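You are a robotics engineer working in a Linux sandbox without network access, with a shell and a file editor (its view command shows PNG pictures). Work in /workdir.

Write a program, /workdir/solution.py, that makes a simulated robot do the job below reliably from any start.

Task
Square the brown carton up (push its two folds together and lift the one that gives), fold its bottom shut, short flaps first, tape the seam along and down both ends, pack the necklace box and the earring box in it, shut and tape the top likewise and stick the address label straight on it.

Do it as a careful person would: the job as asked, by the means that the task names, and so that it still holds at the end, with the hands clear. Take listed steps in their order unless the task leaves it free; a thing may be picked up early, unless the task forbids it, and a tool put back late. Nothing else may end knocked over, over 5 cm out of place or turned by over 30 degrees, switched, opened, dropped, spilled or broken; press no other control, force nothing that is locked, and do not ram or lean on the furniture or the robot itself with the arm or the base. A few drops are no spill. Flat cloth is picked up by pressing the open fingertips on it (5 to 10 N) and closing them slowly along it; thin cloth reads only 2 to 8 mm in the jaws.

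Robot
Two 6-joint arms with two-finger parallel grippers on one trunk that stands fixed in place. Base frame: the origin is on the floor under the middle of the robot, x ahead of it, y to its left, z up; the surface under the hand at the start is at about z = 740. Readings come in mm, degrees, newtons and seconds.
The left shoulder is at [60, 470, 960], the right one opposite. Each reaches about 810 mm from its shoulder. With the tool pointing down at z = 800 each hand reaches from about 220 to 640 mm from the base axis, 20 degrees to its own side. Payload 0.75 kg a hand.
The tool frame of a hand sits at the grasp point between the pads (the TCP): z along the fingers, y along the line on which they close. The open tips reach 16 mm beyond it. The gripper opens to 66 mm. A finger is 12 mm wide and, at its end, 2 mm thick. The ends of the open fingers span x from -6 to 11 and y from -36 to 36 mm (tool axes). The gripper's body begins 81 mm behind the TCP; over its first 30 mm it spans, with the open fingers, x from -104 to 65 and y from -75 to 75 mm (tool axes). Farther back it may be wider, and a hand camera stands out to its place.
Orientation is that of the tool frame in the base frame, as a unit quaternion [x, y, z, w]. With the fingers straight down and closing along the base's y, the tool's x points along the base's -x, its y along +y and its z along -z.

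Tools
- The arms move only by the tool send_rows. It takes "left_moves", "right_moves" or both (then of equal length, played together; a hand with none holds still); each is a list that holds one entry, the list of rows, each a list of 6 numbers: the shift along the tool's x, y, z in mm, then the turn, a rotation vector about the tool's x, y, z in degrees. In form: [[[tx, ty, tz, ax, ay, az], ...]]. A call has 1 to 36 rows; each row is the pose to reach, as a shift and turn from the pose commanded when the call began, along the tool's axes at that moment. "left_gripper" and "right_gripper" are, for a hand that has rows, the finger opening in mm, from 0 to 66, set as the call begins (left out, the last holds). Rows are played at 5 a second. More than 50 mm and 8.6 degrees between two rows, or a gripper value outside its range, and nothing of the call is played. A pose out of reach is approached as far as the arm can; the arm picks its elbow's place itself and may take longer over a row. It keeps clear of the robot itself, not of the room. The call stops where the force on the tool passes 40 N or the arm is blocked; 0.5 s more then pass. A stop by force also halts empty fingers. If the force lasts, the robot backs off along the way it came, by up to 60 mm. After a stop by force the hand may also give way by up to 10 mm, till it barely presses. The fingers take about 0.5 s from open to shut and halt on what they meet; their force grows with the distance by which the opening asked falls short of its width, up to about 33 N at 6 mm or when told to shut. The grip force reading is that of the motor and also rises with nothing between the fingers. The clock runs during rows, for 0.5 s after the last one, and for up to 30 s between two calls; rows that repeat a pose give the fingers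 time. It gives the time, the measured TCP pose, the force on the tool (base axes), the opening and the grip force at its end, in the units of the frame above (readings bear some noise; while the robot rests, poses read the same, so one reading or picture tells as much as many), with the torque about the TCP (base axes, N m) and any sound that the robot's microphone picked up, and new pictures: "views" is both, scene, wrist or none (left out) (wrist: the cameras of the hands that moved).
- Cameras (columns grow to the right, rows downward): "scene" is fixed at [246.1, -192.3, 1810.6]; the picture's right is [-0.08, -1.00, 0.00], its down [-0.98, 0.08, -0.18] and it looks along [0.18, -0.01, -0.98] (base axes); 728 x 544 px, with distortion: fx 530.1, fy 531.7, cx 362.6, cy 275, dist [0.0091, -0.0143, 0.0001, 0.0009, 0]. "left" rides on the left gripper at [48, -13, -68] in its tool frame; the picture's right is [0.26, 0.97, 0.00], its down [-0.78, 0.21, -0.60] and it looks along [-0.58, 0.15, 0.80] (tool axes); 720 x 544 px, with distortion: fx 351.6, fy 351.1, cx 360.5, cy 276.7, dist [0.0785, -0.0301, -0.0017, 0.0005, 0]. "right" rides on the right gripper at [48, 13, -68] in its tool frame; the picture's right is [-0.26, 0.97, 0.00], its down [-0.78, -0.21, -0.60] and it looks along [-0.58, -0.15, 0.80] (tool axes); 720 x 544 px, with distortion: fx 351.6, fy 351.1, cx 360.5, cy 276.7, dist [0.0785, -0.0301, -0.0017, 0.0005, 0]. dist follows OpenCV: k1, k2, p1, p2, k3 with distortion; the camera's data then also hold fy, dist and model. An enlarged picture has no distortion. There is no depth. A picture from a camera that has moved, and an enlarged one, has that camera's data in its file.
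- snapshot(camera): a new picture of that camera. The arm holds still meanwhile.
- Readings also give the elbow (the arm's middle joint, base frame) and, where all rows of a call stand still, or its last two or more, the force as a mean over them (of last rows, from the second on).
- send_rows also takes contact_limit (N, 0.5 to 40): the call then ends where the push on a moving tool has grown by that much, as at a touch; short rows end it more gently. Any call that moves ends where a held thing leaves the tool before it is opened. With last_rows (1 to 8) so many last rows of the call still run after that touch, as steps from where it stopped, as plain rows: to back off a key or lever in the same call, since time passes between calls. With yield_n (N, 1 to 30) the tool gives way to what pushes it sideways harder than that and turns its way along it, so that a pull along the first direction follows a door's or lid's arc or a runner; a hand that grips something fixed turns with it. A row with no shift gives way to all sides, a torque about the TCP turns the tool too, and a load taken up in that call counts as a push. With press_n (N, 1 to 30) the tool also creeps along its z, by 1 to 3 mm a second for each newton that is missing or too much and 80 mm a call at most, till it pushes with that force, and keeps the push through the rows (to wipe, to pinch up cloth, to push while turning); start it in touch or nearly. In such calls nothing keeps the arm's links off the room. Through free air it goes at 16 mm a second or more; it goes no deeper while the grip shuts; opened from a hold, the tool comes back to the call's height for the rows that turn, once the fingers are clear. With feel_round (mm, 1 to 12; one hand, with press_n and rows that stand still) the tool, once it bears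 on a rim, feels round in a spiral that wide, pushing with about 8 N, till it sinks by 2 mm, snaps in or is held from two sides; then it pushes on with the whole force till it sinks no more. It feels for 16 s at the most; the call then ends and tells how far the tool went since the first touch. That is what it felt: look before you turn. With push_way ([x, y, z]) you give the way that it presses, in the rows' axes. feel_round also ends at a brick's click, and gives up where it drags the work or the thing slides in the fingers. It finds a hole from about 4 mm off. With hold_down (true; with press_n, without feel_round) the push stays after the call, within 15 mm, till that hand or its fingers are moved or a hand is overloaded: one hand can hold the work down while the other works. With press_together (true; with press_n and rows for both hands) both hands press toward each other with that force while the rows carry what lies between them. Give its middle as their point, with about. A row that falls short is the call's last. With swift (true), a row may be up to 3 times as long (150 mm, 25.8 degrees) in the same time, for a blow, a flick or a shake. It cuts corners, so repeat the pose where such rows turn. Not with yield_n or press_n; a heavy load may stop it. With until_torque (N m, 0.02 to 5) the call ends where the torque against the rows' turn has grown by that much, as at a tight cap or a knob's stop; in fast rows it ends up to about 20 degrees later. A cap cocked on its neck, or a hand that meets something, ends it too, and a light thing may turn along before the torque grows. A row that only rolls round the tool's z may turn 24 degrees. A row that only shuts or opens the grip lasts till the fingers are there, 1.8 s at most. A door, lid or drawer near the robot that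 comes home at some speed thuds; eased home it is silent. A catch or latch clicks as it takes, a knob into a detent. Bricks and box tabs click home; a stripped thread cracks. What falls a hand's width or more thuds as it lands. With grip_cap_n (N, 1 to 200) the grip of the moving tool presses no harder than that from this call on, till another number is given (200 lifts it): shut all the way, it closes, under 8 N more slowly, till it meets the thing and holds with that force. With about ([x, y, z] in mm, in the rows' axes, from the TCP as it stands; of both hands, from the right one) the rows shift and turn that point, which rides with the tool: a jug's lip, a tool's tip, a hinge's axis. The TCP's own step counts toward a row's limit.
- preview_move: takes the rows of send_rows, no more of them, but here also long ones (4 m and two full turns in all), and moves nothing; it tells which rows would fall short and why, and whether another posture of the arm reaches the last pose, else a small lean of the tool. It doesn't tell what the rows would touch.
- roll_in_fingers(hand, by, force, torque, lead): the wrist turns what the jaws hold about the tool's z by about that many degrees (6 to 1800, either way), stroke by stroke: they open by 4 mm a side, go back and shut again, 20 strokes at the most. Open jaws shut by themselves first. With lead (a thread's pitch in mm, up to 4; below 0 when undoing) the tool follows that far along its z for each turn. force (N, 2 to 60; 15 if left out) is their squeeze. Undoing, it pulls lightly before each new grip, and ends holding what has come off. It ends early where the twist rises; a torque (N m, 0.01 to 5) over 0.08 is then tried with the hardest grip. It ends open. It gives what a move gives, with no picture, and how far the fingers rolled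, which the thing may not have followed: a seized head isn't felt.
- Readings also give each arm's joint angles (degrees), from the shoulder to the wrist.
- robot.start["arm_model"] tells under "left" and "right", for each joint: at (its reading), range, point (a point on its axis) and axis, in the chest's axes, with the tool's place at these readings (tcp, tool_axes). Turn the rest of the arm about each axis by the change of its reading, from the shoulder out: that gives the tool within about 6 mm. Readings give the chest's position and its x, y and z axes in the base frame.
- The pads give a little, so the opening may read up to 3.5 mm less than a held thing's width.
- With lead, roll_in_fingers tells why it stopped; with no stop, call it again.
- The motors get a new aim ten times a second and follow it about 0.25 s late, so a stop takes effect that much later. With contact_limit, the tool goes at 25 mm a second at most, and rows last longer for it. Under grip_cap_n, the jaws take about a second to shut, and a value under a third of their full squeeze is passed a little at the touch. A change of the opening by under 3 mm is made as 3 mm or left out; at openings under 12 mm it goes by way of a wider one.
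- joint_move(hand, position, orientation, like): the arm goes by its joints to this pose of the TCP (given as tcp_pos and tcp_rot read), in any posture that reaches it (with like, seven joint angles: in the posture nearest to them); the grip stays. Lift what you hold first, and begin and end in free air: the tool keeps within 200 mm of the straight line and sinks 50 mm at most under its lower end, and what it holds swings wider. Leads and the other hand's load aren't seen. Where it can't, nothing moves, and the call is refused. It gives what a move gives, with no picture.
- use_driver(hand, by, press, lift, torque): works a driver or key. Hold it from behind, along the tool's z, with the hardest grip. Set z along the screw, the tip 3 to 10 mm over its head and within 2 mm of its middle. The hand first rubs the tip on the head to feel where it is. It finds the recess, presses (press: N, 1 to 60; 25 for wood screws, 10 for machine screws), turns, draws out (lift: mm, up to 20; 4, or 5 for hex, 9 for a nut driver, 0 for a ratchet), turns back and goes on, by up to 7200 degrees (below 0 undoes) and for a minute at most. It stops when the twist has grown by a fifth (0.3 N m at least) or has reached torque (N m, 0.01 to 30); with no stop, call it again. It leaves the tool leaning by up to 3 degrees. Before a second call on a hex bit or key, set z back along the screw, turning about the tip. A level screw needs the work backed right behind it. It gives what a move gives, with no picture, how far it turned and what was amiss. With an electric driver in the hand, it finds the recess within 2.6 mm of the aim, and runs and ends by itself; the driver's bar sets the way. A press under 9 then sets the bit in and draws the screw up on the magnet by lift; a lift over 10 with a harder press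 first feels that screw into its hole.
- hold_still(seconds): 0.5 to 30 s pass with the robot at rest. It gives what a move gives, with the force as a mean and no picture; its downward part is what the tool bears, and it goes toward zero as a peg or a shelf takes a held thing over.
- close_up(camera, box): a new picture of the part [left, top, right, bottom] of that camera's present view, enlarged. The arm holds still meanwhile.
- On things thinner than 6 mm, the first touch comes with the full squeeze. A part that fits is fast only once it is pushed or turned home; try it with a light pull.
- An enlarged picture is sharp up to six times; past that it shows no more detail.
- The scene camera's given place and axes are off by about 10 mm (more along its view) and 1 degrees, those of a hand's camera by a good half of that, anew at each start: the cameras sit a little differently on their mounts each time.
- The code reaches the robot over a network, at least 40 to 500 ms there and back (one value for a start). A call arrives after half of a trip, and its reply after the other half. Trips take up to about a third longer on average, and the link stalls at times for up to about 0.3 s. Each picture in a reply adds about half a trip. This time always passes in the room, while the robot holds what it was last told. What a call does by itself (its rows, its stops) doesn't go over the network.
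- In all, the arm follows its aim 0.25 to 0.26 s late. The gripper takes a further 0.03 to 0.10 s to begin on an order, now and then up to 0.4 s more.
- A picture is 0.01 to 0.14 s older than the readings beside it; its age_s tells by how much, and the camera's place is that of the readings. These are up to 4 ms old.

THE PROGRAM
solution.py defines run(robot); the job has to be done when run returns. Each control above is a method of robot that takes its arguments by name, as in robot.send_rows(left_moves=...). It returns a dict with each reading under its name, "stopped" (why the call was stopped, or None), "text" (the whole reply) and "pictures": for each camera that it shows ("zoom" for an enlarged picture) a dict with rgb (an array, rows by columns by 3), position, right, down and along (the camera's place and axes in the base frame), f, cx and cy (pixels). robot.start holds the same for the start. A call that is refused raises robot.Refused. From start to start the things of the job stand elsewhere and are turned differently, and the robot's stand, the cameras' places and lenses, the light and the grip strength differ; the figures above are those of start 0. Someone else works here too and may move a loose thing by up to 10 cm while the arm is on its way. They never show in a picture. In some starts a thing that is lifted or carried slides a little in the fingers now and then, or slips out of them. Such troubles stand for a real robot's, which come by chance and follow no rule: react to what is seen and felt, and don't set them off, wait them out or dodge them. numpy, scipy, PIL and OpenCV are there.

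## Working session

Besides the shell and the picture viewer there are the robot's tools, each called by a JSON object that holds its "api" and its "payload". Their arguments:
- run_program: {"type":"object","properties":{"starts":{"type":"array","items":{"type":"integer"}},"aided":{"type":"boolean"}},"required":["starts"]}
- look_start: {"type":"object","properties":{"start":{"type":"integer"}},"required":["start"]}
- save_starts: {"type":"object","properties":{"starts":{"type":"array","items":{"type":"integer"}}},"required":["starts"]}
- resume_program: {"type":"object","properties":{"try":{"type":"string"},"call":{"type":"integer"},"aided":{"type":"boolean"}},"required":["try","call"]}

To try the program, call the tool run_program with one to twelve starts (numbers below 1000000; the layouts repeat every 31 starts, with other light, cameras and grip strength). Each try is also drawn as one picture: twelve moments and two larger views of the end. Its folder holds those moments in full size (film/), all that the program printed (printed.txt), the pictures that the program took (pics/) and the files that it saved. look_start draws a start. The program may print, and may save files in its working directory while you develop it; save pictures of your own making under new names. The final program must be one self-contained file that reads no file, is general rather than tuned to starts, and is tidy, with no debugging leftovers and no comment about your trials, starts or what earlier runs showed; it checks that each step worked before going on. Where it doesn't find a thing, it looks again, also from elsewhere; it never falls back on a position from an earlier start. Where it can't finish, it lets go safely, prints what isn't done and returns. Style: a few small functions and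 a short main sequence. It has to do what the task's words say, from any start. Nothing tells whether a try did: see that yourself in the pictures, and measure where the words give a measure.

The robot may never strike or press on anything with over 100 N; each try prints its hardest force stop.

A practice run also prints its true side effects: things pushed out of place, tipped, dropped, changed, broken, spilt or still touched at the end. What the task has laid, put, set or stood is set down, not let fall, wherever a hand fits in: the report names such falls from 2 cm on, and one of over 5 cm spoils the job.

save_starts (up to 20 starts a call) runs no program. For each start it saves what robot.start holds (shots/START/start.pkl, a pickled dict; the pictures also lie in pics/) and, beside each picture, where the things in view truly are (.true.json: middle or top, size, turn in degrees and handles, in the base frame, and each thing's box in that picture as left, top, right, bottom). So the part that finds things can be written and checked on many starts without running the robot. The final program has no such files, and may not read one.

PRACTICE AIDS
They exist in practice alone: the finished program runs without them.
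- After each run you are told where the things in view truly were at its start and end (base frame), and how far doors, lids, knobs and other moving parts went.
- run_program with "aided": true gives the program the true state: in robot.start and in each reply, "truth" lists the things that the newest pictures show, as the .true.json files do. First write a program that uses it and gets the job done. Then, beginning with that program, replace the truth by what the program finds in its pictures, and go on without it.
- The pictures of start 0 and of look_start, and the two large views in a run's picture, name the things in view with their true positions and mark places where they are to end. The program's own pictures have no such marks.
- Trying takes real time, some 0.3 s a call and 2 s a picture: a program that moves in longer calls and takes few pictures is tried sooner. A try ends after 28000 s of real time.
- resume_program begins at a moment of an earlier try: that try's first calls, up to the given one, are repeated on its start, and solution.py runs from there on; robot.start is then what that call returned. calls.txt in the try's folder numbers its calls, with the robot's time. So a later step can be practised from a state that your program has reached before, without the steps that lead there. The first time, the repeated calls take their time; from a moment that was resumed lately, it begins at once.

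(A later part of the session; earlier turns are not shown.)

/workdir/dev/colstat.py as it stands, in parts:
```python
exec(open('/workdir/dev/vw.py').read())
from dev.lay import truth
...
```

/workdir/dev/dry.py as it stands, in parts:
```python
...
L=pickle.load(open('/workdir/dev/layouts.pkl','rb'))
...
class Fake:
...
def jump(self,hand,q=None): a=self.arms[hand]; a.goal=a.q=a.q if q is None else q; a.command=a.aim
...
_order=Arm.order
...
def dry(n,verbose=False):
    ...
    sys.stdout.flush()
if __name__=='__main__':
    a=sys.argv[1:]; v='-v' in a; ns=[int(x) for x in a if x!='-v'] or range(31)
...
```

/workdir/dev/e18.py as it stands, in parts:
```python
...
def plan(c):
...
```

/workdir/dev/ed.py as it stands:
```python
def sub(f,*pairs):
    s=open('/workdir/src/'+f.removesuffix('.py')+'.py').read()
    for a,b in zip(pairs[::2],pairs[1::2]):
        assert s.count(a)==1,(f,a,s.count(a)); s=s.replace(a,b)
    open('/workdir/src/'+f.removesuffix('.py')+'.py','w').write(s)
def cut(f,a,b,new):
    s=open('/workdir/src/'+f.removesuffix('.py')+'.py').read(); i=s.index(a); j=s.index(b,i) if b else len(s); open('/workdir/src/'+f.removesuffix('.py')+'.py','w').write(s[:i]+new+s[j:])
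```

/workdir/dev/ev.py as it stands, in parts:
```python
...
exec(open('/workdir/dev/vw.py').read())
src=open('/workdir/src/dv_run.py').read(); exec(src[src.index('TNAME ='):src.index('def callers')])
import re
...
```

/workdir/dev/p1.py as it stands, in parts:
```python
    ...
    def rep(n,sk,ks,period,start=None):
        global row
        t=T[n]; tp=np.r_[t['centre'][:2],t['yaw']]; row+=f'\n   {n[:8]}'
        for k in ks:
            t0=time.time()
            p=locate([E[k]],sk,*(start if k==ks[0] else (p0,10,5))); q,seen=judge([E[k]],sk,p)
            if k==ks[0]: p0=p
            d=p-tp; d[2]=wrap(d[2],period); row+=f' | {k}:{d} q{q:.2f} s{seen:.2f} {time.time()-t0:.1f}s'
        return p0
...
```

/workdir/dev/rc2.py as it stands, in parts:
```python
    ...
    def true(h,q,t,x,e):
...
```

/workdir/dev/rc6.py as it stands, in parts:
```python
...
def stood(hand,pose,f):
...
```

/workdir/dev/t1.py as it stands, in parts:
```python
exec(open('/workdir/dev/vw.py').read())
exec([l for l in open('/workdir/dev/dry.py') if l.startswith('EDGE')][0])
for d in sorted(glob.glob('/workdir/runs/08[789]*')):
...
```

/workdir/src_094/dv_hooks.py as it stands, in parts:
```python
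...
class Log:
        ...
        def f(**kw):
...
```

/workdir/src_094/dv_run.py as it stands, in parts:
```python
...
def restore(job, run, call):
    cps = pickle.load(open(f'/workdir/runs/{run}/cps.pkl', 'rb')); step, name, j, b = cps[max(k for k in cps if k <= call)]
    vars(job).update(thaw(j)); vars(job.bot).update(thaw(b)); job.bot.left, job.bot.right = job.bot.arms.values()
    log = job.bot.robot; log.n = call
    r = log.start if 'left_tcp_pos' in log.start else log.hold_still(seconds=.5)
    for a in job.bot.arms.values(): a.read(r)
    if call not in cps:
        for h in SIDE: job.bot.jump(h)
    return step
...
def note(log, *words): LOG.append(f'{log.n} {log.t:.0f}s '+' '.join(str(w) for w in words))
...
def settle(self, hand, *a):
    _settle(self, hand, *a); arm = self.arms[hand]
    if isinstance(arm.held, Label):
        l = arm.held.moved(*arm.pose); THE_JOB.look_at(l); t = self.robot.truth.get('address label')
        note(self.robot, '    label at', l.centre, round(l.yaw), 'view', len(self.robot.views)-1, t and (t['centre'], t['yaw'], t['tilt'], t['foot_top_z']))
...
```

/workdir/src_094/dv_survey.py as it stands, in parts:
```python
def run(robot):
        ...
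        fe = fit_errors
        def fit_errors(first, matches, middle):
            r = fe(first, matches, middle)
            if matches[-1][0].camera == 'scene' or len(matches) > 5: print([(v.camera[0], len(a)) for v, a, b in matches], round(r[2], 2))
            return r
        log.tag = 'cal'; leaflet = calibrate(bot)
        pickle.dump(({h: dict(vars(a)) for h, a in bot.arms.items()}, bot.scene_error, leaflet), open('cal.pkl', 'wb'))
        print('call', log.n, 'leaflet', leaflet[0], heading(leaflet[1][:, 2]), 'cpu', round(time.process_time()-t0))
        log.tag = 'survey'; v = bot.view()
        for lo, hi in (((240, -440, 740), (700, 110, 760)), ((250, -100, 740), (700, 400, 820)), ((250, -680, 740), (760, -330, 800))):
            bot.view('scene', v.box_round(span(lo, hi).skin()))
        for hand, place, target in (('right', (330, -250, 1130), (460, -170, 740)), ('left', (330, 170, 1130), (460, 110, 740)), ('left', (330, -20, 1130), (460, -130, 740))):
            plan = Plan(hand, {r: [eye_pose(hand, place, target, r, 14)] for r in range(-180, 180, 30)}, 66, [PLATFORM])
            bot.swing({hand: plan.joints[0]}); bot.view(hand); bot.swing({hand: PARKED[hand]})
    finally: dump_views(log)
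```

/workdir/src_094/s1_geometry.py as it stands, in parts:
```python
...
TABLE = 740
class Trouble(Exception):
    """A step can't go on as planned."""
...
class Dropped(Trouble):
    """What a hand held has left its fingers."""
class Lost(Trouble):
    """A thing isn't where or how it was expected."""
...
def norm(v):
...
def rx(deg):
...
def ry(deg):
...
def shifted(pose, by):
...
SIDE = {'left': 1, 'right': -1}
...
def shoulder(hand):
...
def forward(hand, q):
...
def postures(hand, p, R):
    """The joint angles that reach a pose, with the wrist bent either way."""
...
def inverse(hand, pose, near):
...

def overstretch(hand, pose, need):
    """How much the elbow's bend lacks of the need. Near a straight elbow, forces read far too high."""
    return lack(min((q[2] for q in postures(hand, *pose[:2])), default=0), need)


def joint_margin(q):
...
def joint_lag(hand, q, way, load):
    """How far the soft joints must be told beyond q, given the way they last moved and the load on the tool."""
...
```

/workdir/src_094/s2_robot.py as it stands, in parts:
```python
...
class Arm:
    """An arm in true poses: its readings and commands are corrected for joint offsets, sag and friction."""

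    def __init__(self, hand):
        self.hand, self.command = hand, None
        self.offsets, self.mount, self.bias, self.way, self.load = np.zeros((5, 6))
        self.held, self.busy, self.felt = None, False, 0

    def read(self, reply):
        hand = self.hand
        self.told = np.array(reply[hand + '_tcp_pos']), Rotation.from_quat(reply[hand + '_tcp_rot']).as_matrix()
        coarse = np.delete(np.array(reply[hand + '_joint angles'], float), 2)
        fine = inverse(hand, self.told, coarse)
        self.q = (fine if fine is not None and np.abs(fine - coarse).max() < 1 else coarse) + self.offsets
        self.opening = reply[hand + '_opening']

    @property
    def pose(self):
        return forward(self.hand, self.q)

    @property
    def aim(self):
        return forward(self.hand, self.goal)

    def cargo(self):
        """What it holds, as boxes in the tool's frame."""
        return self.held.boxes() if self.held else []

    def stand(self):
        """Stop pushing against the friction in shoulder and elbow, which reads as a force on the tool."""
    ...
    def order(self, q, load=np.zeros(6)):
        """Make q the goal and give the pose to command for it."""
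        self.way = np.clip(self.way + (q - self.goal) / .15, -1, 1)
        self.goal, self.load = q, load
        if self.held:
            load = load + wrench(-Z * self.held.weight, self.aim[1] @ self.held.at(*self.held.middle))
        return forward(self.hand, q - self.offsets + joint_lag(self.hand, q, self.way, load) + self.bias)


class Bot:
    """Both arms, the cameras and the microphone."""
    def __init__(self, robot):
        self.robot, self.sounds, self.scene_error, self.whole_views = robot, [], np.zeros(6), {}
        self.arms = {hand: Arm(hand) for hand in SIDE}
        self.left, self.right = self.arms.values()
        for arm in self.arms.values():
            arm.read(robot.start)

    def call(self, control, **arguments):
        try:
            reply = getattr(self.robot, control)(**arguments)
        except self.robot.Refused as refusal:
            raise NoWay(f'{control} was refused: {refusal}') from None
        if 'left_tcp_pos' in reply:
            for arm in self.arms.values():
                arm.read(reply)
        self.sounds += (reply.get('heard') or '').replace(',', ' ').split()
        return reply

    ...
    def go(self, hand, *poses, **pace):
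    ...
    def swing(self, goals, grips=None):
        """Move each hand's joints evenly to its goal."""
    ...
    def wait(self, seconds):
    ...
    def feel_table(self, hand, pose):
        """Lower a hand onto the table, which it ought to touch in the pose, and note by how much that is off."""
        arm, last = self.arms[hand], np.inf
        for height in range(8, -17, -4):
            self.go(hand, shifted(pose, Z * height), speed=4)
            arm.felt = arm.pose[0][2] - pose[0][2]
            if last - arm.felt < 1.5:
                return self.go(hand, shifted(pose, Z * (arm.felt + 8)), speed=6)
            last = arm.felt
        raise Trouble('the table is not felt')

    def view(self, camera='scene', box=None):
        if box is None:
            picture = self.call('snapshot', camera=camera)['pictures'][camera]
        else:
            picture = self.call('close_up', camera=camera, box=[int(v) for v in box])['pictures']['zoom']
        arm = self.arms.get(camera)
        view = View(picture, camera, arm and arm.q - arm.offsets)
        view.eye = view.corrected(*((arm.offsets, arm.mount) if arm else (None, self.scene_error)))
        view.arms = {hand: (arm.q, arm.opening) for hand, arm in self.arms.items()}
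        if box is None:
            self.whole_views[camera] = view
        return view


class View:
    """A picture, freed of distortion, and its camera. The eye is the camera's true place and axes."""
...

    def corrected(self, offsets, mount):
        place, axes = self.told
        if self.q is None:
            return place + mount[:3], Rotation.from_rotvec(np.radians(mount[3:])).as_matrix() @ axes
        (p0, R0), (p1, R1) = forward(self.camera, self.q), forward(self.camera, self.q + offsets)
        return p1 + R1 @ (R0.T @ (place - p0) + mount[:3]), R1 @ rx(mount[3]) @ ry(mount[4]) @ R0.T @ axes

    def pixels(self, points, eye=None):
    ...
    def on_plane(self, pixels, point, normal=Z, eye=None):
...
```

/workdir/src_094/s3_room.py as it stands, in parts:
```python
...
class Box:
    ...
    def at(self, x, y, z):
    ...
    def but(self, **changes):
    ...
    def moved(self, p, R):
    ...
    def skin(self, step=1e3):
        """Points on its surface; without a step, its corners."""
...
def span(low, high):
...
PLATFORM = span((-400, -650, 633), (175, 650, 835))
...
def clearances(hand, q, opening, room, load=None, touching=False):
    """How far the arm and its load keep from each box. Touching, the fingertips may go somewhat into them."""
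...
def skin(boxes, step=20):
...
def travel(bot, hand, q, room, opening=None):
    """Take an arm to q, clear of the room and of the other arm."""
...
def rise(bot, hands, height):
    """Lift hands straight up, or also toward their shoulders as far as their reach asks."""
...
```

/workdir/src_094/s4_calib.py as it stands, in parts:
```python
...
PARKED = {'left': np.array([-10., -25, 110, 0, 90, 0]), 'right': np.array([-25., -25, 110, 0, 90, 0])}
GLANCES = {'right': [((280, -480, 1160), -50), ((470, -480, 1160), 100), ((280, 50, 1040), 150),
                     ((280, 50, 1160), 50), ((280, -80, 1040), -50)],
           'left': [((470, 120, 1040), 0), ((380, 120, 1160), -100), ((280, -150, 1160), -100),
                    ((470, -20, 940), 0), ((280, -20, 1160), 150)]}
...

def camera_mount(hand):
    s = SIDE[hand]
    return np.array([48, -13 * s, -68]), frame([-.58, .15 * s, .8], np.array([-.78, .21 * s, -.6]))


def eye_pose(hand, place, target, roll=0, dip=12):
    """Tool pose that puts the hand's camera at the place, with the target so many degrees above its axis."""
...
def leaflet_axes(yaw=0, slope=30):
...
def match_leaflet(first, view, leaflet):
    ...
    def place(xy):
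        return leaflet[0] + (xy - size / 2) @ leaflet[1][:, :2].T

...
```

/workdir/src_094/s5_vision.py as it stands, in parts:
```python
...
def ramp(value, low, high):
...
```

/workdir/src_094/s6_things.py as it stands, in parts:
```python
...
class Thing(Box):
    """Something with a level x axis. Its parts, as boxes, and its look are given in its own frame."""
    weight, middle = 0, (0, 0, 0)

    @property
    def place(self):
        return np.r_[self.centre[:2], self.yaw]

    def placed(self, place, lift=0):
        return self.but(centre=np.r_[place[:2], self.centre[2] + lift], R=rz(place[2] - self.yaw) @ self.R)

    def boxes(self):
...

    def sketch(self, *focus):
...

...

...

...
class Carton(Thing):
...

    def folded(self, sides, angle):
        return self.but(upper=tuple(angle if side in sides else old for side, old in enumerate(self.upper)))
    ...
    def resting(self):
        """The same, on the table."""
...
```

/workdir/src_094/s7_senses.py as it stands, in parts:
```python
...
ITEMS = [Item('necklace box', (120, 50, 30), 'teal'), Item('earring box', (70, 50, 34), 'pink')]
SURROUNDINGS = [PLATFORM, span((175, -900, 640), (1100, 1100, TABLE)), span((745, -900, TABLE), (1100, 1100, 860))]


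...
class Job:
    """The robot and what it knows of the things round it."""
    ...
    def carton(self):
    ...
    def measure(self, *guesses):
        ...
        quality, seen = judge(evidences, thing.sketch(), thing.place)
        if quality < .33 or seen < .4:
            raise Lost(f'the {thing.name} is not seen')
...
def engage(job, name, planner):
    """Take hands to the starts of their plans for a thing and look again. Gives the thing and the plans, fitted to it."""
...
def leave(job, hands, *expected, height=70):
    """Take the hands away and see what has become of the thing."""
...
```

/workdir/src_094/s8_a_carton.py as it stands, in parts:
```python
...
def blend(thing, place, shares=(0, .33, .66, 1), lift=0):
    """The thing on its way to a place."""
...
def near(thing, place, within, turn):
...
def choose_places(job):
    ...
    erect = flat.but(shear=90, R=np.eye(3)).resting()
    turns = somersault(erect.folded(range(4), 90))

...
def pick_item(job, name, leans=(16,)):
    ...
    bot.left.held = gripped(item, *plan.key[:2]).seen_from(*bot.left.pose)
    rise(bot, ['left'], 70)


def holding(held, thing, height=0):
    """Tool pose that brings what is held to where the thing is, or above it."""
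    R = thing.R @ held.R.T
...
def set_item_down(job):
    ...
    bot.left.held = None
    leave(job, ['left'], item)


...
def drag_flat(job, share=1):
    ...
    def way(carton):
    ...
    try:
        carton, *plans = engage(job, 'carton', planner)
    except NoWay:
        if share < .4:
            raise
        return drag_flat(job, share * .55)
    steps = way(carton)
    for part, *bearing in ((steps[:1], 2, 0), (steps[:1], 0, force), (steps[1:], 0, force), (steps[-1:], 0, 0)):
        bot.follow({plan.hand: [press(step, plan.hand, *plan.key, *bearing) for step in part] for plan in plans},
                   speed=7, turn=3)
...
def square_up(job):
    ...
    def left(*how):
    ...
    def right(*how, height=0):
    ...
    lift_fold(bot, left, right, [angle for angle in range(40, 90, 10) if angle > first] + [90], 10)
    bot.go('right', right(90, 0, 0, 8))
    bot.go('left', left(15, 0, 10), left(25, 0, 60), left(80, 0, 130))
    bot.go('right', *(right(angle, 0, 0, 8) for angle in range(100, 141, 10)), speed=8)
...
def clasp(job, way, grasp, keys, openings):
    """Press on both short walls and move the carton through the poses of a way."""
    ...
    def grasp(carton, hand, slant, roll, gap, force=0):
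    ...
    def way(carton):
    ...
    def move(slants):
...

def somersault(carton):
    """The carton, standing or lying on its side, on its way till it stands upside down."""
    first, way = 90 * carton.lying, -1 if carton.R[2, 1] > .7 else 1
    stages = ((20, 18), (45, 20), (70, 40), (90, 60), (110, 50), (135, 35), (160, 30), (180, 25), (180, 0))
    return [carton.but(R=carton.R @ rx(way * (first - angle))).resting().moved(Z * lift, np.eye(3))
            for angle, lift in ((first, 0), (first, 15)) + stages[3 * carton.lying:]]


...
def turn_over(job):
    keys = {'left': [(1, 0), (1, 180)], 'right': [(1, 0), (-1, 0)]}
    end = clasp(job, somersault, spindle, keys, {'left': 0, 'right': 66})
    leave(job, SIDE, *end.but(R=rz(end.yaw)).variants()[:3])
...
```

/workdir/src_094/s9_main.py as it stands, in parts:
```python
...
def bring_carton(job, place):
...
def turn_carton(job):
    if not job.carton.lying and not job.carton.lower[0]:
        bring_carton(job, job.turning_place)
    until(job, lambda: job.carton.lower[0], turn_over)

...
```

```bash
cd /workdir && python3 - <<'E'
exec(open('dev/ed.py').read())
sub('s1_geometry','''def overstretch(hand, pose, need):''','''def stood(hand, pose, footing):
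    """Where a pose comes to lie if the arm's foot is shifted (x, y, z) and tilted (about x, y) a little."""
    turn = rx(footing[3]) @ ry(footing[4])
    return shoulder(hand) + footing[:3] + turn @ (pose[0] - shoulder(hand)), turn @ pose[1]


def on_footing(hand, q, footing):
    """Joint angles that put the tool of a faultless arm where q puts it on that footing."""
    new = inverse(hand, stood(hand, forward(hand, q), footing), q)
    return q if new is None or np.abs(new - q).max() > 20 else new


def overstretch(hand, pose, need):''')
sub('s2_robot','its readings and commands are corrected for joint offsets, sag and friction','its readings and commands are corrected for its offsets and footing, for sag and friction',
'''        self.offsets, self.mount, self.bias, self.way, self.load = np.zeros((5, 6))
''','''        self.offsets, self.bias, self.way, self.load = np.zeros((4, 6))
        self.mount, self.footing = np.zeros((2, 5))
''',
'''        self.q = (fine if fine is not None and np.abs(fine - coarse).max() < 1 else coarse) + self.offsets
''','''        self.raw = fine if fine is not None and np.abs(fine - coarse).max() < 1 else coarse
        self.q = on_footing(hand, self.raw + self.offsets, self.footing)
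''',
'''        return forward(self.hand, q - self.offsets + joint_lag(self.hand, q, self.way, load) + self.bias)
''','''        raw = on_footing(self.hand, q, -self.footing) - self.offsets
        return forward(self.hand, raw + joint_lag(self.hand, q, self.way, load) + self.bias)
''',
'''        self.robot, self.sounds, self.scene_error, self.whole_views = robot, [], np.zeros(6), {}
''','''        self.robot, self.sounds, self.scene_error, self.whole_views, self.at_rest = robot, [], np.zeros(6), {}, True
''',
'''        if 'left_tcp_pos' in reply:
''','''        self.at_rest = control not in ('send_rows', 'joint_move')
        if 'left_tcp_pos' in reply:
''',
'''        arm, last = self.arms[hand], np.inf
        for height in range(8, -17, -4):''','''        arm = self.arms[hand]
        for height in range(8, -25, -4):''',
'''            if last - arm.felt < 1.5:
                return self.go(hand, shifted(pose, Z * (arm.felt + 8)), speed=6)
            last = arm.felt
''','''            if arm.felt - height > 7:
                return self.go(hand, shifted(pose, Z * (arm.felt + 8)), speed=6)
''',
'''    def view(self, camera='scene', box=None):
''','''    def view(self, camera='scene', box=None):
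        """A picture, taken once the soft arms have come to rest."""
        if not self.at_rest:
            self.wait(1)
''',
'''        view = View(picture, camera, arm and arm.q - arm.offsets)
        view.eye = view.corrected(*((arm.offsets, arm.mount) if arm else (None, self.scene_error)))
''','''        view = View(picture, camera, arm and arm.raw)
        view.eye = view.corrected(arm.mount, arm.offsets, arm.footing) if arm else view.corrected(self.scene_error)
''',
'def corrected(self, offsets, mount):','def corrected(self, mount, offsets=None, footing=None):',
'''forward(self.camera, self.q), forward(self.camera, self.q + offsets)''','''forward(self.camera, self.q), stood(self.camera, forward(self.camera, self.q + offsets), footing)''')
cut('s4_calib','GLANCES =','def camera_mount','''GLANCES = {'right': [((280, -480, 1160), -50), ((470, -480, 1160), 100), ((460, -450, 1030), 120), ((460, 50, 1030), 120),
                     ((380, -50, 930), -30), ((380, 50, 930), 30), ((300, -300, 930), 0), ((460, -300, 1030), -120)],
           'left': [((380, 50, 930), 0), ((300, -150, 930), -30), ((300, -50, 930), 30), ((380, -150, 1030), -120),
                    ((460, 150, 1250), 90), ((460, 150, 1250), -90), ((460, 150, 1250), -120), ((380, 150, 1030), -90),
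                    ((380, 150, 1030), -120)]}
SURROUNDINGS = [PLATFORM, span((175, -900, 640), (1100, 1100, TABLE)), span((745, -900, TABLE), (1100, 1100, 860))]
ARM_SPREAD = [8, 8, 8, .5, .5] + [1, .6, .6, 2, 2, 3] + [1, 4, .7, .3, .3]
ERROR_SPREAD = np.array(ARM_SPREAD * 2 + [15, 15, 15, 1.2, 1.2, 1.2] + [150, 15, .05])


''')
sub('s7_senses','''SURROUNDINGS = [PLATFORM, span((175, -900, 640), (1100, 1100, TABLE)), span((745, -900, TABLE), (1100, 1100, 860))]
''','','if quality < .33 or seen < .4:','if quality < thing.fair_fit or seen < .4:')
cut('s4_calib','def fit_errors',None,'''def fit_errors(first, matches, middle):
    """The errors of each camera (mount, joint offsets, footing), the leaflet's bulk, and the miss that remains in pixels."""
    def errors(x):
        return {'left': np.split(x[:16], [5, 11]), 'right': np.split(x[16:32], [5, 11]), 'scene': [x[32:38]]}

    def spots(x, pixels):
        normal = leaflet_axes(x[39], 30 + x[40])[:, 2]
        return first.on_plane(pixels, middle + x[38] * X, normal, first.corrected(*errors(x)[first.camera]))

    def misses(scaled, damped):
        x = scaled * ERROR_SPREAD
        return np.concatenate([damped(view.pixels(spots(x, here), view.corrected(*errors(x)[view.camera])) - there).ravel()
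                               for view, here, there in matches] + [2 * scaled])

    rough = least_squares(misses, np.zeros(len(ERROR_SPREAD)), max_nfev=15, args=[np.positive])
    fit = least_squares(misses, rough.x, max_nfev=15, args=[np.arcsinh])
    x = fit.x * ERROR_SPREAD
    point, axes = np.median(spots(x, np.vstack([here for _, here, _ in matches])), 0), leaflet_axes(x[39], 30 + x[40])
    bulk = Box(point + axes[:, 1] * (TABLE + 133 - point[2]) / axes[2, 1], axes, (500, 305, 10))
    return errors(x), bulk, np.median(np.abs(fit.fun))


def calibrate(bot, aside):
    """Look at the leaflet from many postures to learn how arms and cameras truly stand. Gives its bulk."""
    leaflet, matches = Box((740, -200, 870), leaflet_axes(), (500, 305, 10)), []

    def room():
        return SURROUNDINGS + [span((175, -900, TABLE), (1100, 1100, 860)), leaflet]

    def glance(hand, place, roll, dip=12):
        for q in postures(hand, *eye_pose(hand, place, leaflet.at(0, -30, 0), roll, dip))[:1]:
            if joint_margin(q) > 2 and clearances(hand, q, 66, room()).min() > 20:
                travel(bot, hand, q, room())
                return bot.view(hand)
        return None

    def add(view):
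        match = view and match_leaflet(first, view, leaflet)
        matches.extend([(view, *match)] if match else [])

    bot.swing(PARKED)
    first = glance('right', (300, aside - 250, 1040), 0, 20)
    for hand, glances in GLANCES.items():
        for place, roll in glances:
            add(glance(hand, place, roll))
            if len(matches) == 2:
                leaflet = fit_errors(first, matches, leaflet.centre)[1]
        travel(bot, hand, PARKED[hand], room())
    add(bot.view('scene', bot.view().box_round(leaflet.skin())))
    cameras = [view.camera for view, _, _ in matches]
    if min(cameras.count('left'), cameras.count('right'), 5 * cameras.count('scene')) < 5:
        raise Trouble('the leaflet was not seen well enough to calibrate the cameras')
    errors, leaflet, miss = fit_errors(first, matches, leaflet.centre)
    if miss > .6:
        raise Trouble('the views of the leaflet do not agree')
    bot.scene_error, = errors['scene']
    for hand, arm in bot.arms.items():
        arm.mount, arm.offsets, arm.footing = errors[hand]
        bot.wait(.5)
        bot.jump(hand)
    return leaflet


''')
sub('s4_calib','return leaflet[0] + (xy - size / 2) @ leaflet[1][:, :2].T','return leaflet.centre + (xy - size / 2) @ leaflet.R[:, :2].T')
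sub('s6_things','''    weight, middle = 0, (0, 0, 0)
''','''    weight, middle, fair_fit = 0, (0, 0, 0), .33
''','''    def folded(self, sides, angle):''','''    @property
    def fair_fit(self):
        """Flat, its creases hardly show."""
        return .25 if self.shear < 20 else .33

    def folded(self, sides, angle):''')
sub('s8_a_carton','''    bot.go('right', right(90, 0, 0, 8))
''','''    bot.go('right', right(93, 0, 0, 12))
    bot.wait(6)
''',
'''    rise(bot, ['left'], 70)

''','''    rise(bot, ['left'], 70)
    if bot.left.opening < 15:
        raise Dropped(f'the {name} has slid out of the fingers')

''',
'''    leave(job, ['left'], item)
''','''    if not near(leave(job, ['left'], item), item.place, 25, 20):
        raise Lost(f'the {item.name} does not stand where it was set')
''',
'''    carton, *plans = engage(job, 'carton', planner)
    steps = way(carton)
    for part, gap, force, speed in ((steps[:1], 3, 0, 6), (steps[:1], 0, 12, 6), (steps[1:-1], 0, 12, 9),
                                    (steps[-1:], 0, 12, 6), (steps[-1:], 0, 0, 6), (steps[-1:], 20, 0, 8)):
        bot.follow({plan.hand: [grasp(step, plan.hand, *plan.key, gap, force) for step in part] for plan in plans},
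                   speed=speed, turn=4)
    return steps[-1]
''','''    def move(part, gap, force=0, speed=6):
        bot.follow({plan.hand: [grasp(step, plan.hand, *plan.key, gap, force) for step in part] for plan in plans},
                   speed=speed, turn=4)

    carton, *plans = engage(job, 'carton', planner)
    steps, inward = way(carton), 0
    move(steps[:1], 3)
    for _ in range(4):
        move(steps[:1], -inward, 13)
        slack = np.mean([SIDE[hand] * (arm.pose[0] - arm.aim[0]) @ carton.R[:, 0] for hand, arm in bot.arms.items()])
        if slack < 1:
            break
        inward += slack
    else:
        raise Trouble('the carton is not between the hands')
    move(steps[1:-1], -inward, 13, 9)
    move(steps[-1:], -inward, 13)
    move(steps[-1:], 0)
    move(steps[-1:], 20, speed=8)
    return steps[-1]
''',
'''def somersault(carton):
    """The carton, standing or lying on its side, on its way till it stands upside down."""''','''def somersault(carton, place):
    """The carton, standing or lying on its side, on its way till it stands upside down at a place."""''',
'''    return [carton.but(R=carton.R @ rx(way * (first - angle))).resting().moved(Z * lift, np.eye(3))
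            for angle, lift in ((first, 0), (first, 15)) + stages[3 * carton.lying:]]
''','''    return [step.but(R=step.R @ rx(way * (first - angle))).resting().moved(Z * lift, np.eye(3))
            for angle, lift in ((first, 0), (first, 15)) + stages[3 * carton.lying:]
            for step in blend(carton, place, [ramp(angle, 90, 160)])]
''',
'turns = somersault(erect.folded(range(4), 90))','turns = somersault(erect.folded(range(4), 90), erect.place)',
'''    keys = {'left': [(1, 0), (1, 180)], 'right': [(1, 0), (-1, 0)]}
    end = clasp(job, somersault, spindle''','''    if not job.carton.lying:
        bring_carton(job, job.turning_place)
    keys = {'left': [(1, 0), (1, 180)], 'right': [(1, 0), (-1, 0)]}
    end = clasp(job, partial(somersault, place=job.turning_place), spindle''')
sub('s9_main','''    if not job.carton.lying and not job.carton.lower[0]:
        bring_carton(job, job.turning_place)
''','')
E
python3 - <<'E'
import re
s=open('/workdir/src/dv_run.py').read()
s=s.replace("    for a in job.bot.arms.values(): a.read(r)\n","    job.bot.at_rest = True\n    for a in job.bot.arms.values():\n        if not hasattr(a, 'footing'): a.footing = np.zeros(5)\n        a.read(r)\n")
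open('/workdir/src/dv_run.py','w').write(s)
open('/workdir/src/dv_b1.py','a').write('''_fit_errors = fit_errors
def fit_errors(first, matches, middle):
    r = _fit_errors(first, matches, middle)
    if len(matches) > 2:
        note(THE_LOG, '    calib', ''.join(v.camera[0] for v, _, _ in matches), 'miss %.2f' % r[2], r[1].centre, *(np.round(np.concatenate(r[0][h]), 2).tolist() for h in SIDE), r[0]['scene'],
             'moved', [round(float(norm(forward(v.camera, v.q)[1].T @ (v.told[0] - forward(v.camera, v.q)[0]) - camera_mount(v.camera)[0])), 1) for v, _, _ in matches[:-1]])
    return r
_follow = Bot.follow
def follow(self, paths, **k):
    _follow(self, paths, **k); f = sys._getframe(1)
    if f.f_code.co_name == 'move' and f.f_locals.get('force'):
        c = f.f_locals['part'][-1]
        note(self.robot, '    clasp', len(f.f_locals['part']), 'gap %.1f' % f.f_locals['gap'], 'slack %.1f' % np.mean([SIDE[h] * (a.pose[0] - a.aim[0]) @ c.R[:, 0] for h, a in self.arms.items()]))
Bot.follow = follow
''')
E
cat > dev/drycal.py <<'E'
exec(open('/workdir/dev/dry.py').read().split("if __name__")[0])
import copy
for n in range(31):
    J=Job(Fake(n)); J.n=n; J.k=J.rows=J.calls=0; J.hits={}; J.plans=[]; lf=L[n]['leaflet']; true=Box((lf[0]+20,lf[1],873),leaflet_axes(lf[2]),(440,305,10)); seen=[]; worst=[99]; t0=time.time()
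    class V:
        def __init__(s,c): s.camera=c
        def box_round(s,p): return None
    Bot.view=lambda s,c='scene',b=None:(seen.append(c[0]),V(c))[1]
    match_leaflet=lambda *a:(1,1)
    fit_errors=lambda *a:({h:(np.zeros(5),np.zeros(6),np.zeros(5)) for h in SIDE}|{'scene':[np.zeros(6)]},true.but(half=np.array([250,152,5])),0)
    def order(self,q,load=np.zeros(6)):
        worst[0]=min(worst[0],clearances(self.hand,q,66,[true,span((175,-900,740),(1100,1100,830))]).min()); return _order(self,q,load)
    Arm.order=order
    for h in SIDE: J.bot.jump(h)
    calibrate(J.bot,0); print(n,lf,''.join(seen),J.calls,round(J.rows),round(worst[0]),f'{time.time()-t0:.1f}s',flush=True)
E
OMP_NUM_THREADS=1 python3 dev/drycal.py
```

```text
0 [ 787. -293.    3.] rrrrrrrrrlllllllllss 25 455 67 0.6s
1 [ 716. -259.    1.] rrrrrrrrrlllllllllss 25 458 67 0.6s
2 [ 755. -182.    4.] rrrrrrrrrlllllllllss 25 452 64 0.6s
3 [ 779. -184.   -1.] rrrrrrrrrlllllllllss 25 455 64 0.6s
4 [ 721. -127.    3.] rrrrrrrrrlllllllllss 25 455 64 0.6s
5 [ 770. -102.   -5.] rrrrrrrrrlllllllllss 25 454 63 0.6s
6 [ 736. -123.   -6.] rrrrrrrrrlllllllllss 25 457 64 0.6s
7 [ 718. -106.    7.] rrrrrrrrrlllllllllss 25 460 64 0.6s
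8 [ 764. -120.    4.] rrrrrrrrrlllllllllss 25 453 63 0.6s
9 [ 803. -158.   -4.] rrrrrrrrrlllllllllss 25 453 63 0.6s
10 [ 738. -141.  -14.] rrrrrrrrrlllllllllss 25 460 64 0.6s
11 [ 876. -156.   -3.] rrrrrrrrrlllllllllss 25 460 63 0.6s
12 [ 825. -127.    3.] rrrrrrrrrlllllllllss 25 455 63 0.7s
13 [ 839. -108.    2.] rrrrrrrrrlllllllllss 25 457 62 0.6s
14 [ 730. -130.    6.] rrrrrrrrrlllllllllss 25 455 64 0.6s
15 [ 720. -189.   -6.] rrrrrrrrrlllllllllss 25 460 65 0.6s
16 [ 822. -147.    5.] rrrrrrrrrlllllllllss 25 457 63 0.6s
17 [ 773. -207.    3.] rrrrrrrrrlllllllllss 25 455 65 0.6s
18 [ 765. -197.   -3.] rrrrrrrrrlllllllllss 25 453 64 0.6s
19 [ 836. -184.   -8.] rrrrrrrrrlllllllllss 25 452 63 0.6s
20 [ 818. -263.    2.] rrrrrrrrrlllllllllss 25 454 65 0.6s
21 [ 803. -229.   -8.] rrrrrrrrrlllllllllss 25 455 65 0.6s
22 [788. -94.  -0.] rrrrrrrrrlllllllllss 25 461 63 0.6s
23 [ 810. -149.   12.] rrrrrrrrrlllllllllss 25 455 63 0.6s
24 [ 687. -105.   11.] rrrrrrrrrlllllllllss 25 459 65 0.6s
25 [ 797. -171.   -1.] rrrrrrrrrlllllllllss 25 459 64 0.6s
26 [ 796. -213.    2.] rrrrrrrrrlllllllllss 25 452 64 0.6s
27 [676. -74.   7.] rrrrrrrrrllllllllss 24 448 65 0.6s
28 [ 752. -224.   -0.] rrrrrrrrrlllllllllss 25 454 65 0.7s
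29 [819. -68.  -3.] rrrrrrrrrllllllllss 24 451 62 0.7s
30 [ 754. -176.   -1.] rrrrrrrrrlllllllllss 25 452 64 0.7s
```

```bash
cd /workdir && python3 - <<'E'
exec(open('dev/vw.py').read())
leaflet=Box((740, -200, 870), leaflet_axes(), (500, 305, 10))
for a in range(0,300,50):
    q=postures('right',*eye_pose('right',np.array((300,a-250,1040.)),leaflet.at(0,-30,0),0,20))[0]; print(a,joint_margin(q),clearances('right',q,66,SURROUNDINGS+[span((175, -900, TABLE), (1100, 1100, 860)), leaflet]).min())
E
time OMP_NUM_THREADS=1 python3 dev/dry.py 2>&1 | cut -c1-230
```

```text
0 52.561658564975176 159.06918468375602
50 61.95396750944248 158.91836289987805
100 62.33002263400905 159.06918468375602
150 52.686238047426315 159.50717757197447
200 42.785898273974766 160.19259547291801
250 31.784129780571703 148.53821561830492
1 sq [ 465. -280.  -90.] b [395. -85. -50.] top [395. -40. -50.] t [410. -90. -86.]  staged 2 17s 
     low {} hits {'sweep': 3, 'peel_label.l.label ': 0, 'lay_label.l.carton': -2} tilts []
0 sq [ 465. -280.  -90.] b [395. -85. -50.] top [395. -40. -50.] t [410. -90. -86.]  staged 2 18s 
     low {'drag_flat.l': -22, 'peel_label.l': -7} hits {'peel_label.l.label ': 0, 'peel_label.l.carton': -2, 'lay_label.l.carton': -1} tilts []
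2 sq [ 465. -190.  -90.] b [395. -85. -50.] top [395. -40. -50.] t [410. -90. -86.]  staged 1 15s 
     low {} hits {'peel_label.l.label ': -1, 'lay_label.l.carton': -2} tilts []
3 sq [ 465. -280.  -90.] b [395. -85. -50.] top [395. -40. -50.] t [410. -90. -86.]  staged 1 15s 
     low {} hits {'peel_label.l.label ': -4, 'lay_label.l.carton': -2} tilts []
4 sq [ 465. -200.  -80.] b [395. -85. -50.] top [395. -40. -50.] t [ 410. -120.  -86.]  staged 1 15s 
     low {} hits {'peel_label.l.label ': -4, 'lay_label.l.carton': -2} tilts []
5 sq [ 465. -280.  -90.] b [395. -85. -50.] top [385. -50. -50.] t [ 410. -210.  -86.]  staged 1 16s 
     low {} hits {'rise.l.TAB': 11, 'peel_label.l.label ': -4, 'lay_label.l.carton': -2} tilts []
6 sq [ 465. -190.  -90.] b [395. -85. -50.] top [395. -40. -50.] t [410. -90. -86.]  staged 1 13s 
     low {} hits {'peel_label.l.label ': -1, 'lay_label.l.carton': 0} tilts []
7 sq [ 465. -170.  -90.] b [395. -85. -50.] top [395. -40. -50.] t [410. -90. -86.]  staged 1 14s 
     low {} hits {'peel_label.l.label ': 0, 'lay_label.l.carton': -2} tilts []
8 sq [ 465. -290.  -90.] b [395. -85. -50.] top [375. -40. -50.] t [ 395. -210.  -86.]  staged 2 15s 
     low {} hits {'peel_label.l.label ': -4, 'lay_label.l.carton': -1} tilts []
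9 sq [ 465. -280.  -90.] b [395. -85. -50.] top [395. -40. -50.] t [410. -90. -86.]  staged 1 14s 
     low {'drag_flat.l': -22} hits {'peel_label.l.label ': -4, 'lay_label.l.carton': -2} tilts []
10 sq [439. -87. -81.] b [395. -85. -50.] top [395. -40. -50.] t [410. -90. -86.]  staged 1 13s 
     low {} hits {'peel_label.l.label ': -4, 'lay_label.l.carton': -1} tilts []
11 sq [ 465. -190.  -90.] b [415. -85. -50.] top [415. -40. -50.] t [410. -90. -86.]  staged 0 14s 
     low {} hits {'peel_label.l.label ': -4, 'lay_label.l.carton': -2} tilts []
12 sq [ 465. -280.  -90.] b [395. -85. -50.] top [395. -40. -50.] t [410. -90. -86.]  staged 1 15s 
     low {} hits {'peel_label.l.label ': -1, 'lay_label.l.carton': -2} tilts []
13 sq [ 450. -200.  -90.] b [395. -85. -50.] top [395. -40. -50.] t [410. -90. -86.]  staged 2 18s 
     low {'best.l': -16} hits {'peel_label.l.label ': 0, 'lay_label.l.carton': -1} tilts []
14 sq [ 465. -180.  -90.] b [395. -85. -50.] top [395. -40. -50.] t [410. -90. -86.]  staged 1 15s 
     low {} hits {'peel_label.l.label ': -4, 'lay_label.l.carton': -2} tilts []
15 sq [ 465. -190.  -90.] b [395. -85. -50.] top [395. -40. -50.] t [410. -90. -86.]  staged 1 15s 
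     low {} hits {'peel_label.l.label ': -4, 'lay_label.l.carton': -1} tilts []
16 sq [ 465. -200.  -80.] b [395. -85. -50.] top [395. -40. -50.] t [410. -90. -86.]  staged 1 17s 
     low {} hits {'peel_label.l.label ': -4, 'lay_label.l.carton': -2} tilts []
17 sq [ 465. -200.  -80.] b [395. -85. -50.] top [395. -40. -50.] t [ 410. -105.  -86.]  staged 2 15s 
     low {} hits {'peel_label.l.label ': -4, 'lay_label.l.carton': 0} tilts []
18 sq [ 465. -280.  -90.] b [395. -85. -50.] top [395. -40. -50.] t [410. -90. -86.]  staged 1 14s 
     low {} hits {'peel_label.l.label ': -4, 'lay_label.l.carton': -1} tilts []
19 sq [ 465. -190.  -90.] b [395. -85. -50.] top [395. -40. -50.] t [410. -90. -86.]  staged 2 14s 
     low {'best.l': -6} hits {'rise.l.TAB': 12, 'peel_label.l.label ': -4, 'lay_label.l.carton': -2} tilts []
20 sq [ 465. -200.  -80.] b [395. -85. -50.] top [395. -40. -50.] t [410. -90. -86.]  staged 2 14s 
     low {} hits {'peel_label.l.label ': 0, 'lay_label.l.carton': 0} tilts []
21 sq [ 405. -360.  -90.] b [ 385. -125.  -50.] top [365. -70. -50.] t [ 410. -210.  -86.]  staged 1 21s 
     low {'drag_flat.l': -20, 'move_by_flap.r': -6, 'clasp.l': -7} hits {'rise.l.TAB': 12, 'roll_on_wall.r.mate': 2, 'move.l.label ': 0, 'move.l.TAB': 9, 'peel_label.l.label ': -1, 'peel_label.l.carton': -1, 'lay_label.l.carton': 
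22 sq [ 465. -190.  -90.] b [395. -85. -50.] top [395. -40. -50.] t [410. -90. -86.]  staged 1 13s 
     low {} hits {'peel_label.l.label ': -4, 'lay_label.l.carton': -2} tilts []
23 sq [ 465. -290.  -90.] b [395. -85. -50.] top [395. -50. -50.] t [ 410. -120.  -86.]  staged 2 14s 
     low {} hits {'peel_label.l.label ': -1, 'lay_label.l.carton': -1} tilts []
24 sq [ 450. -200.  -90.] b [395. -85. -50.] top [395. -40. -50.] t [410. -90. -86.]  staged 0 13s 
     low {} hits {'peel_label.l.label ': -4, 'lay_label.l.carton': -2} tilts []
25 sq [ 450. -290.  -90.] b [395. -85. -50.] top [395. -40. -50.] t [410. -90. -86.]  staged 1 16s 
     low {} hits {'peel_label.l.label ': 0, 'lay_label.l.carton': 0} tilts []
26 sq [ 465. -280.  -90.] b [395. -85. -50.] top [395. -40. -50.] t [410. -90. -86.]  staged 2 17s 
     low {'best.l': -14} hits {'peel_label.l.label ': -1, 'peel_label.l.fixed': 0, 'lay_label.l.carton': 0} tilts [(0, -15, 16)]
27 sq [ 425. -141.  -83.] b [395. -85. -50.] top [395. -40. -50.] t [410. -90. -86.]  staged 1 14s 
     low {} hits {'peel_label.l.label ': -4, 'lay_label.l.carton': -2} tilts []
28 sq [ 450. -200.  -90.] b [395. -85. -50.] top [395. -40. -50.] t [410. -90. -86.]  staged 2 15s 
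     low {} hits {'peel_label.l.label ': -4, 'lay_label.l.carton': -2} tilts []
29 sq [ 465. -190.  -90.] b [395. -85. -50.] top [395. -40. -50.] t [410. -90. -86.]  staged 1 13s 
     low {} hits {'peel_label.l.label ': -4, 'lay_label.l.carton': 0} tilts []
30 sq [ 436. -195.  -80.] b [395. -85. -50.] top [395. -40. -50.] t [410. -90. -86.]  staged 1 12s 
     low {} hits {'peel_label.l.label ': -4, 'lay_label.l.carton': -2} tilts []
real	3m53.573s
user	7m31.381s
sys	0m5.739s
```

```bash
cd /workdir && cp -r src src_100 && RECOVER=4 EXTRA=b1 ./mkr && tail -3 solution.py
```

```text
        c = f.f_locals['part'][-1]
        note(self.robot, '    clasp', len(f.f_locals['part']), 'gap %.1f' % f.f_locals['gap'], 'slack %.1f' % np.mean([SIDE[h] * (a.pose[0] - a.aim[0]) @ c.R[:, 0] for h, a in self.arms.items()]))
Bot.follow = follow
```

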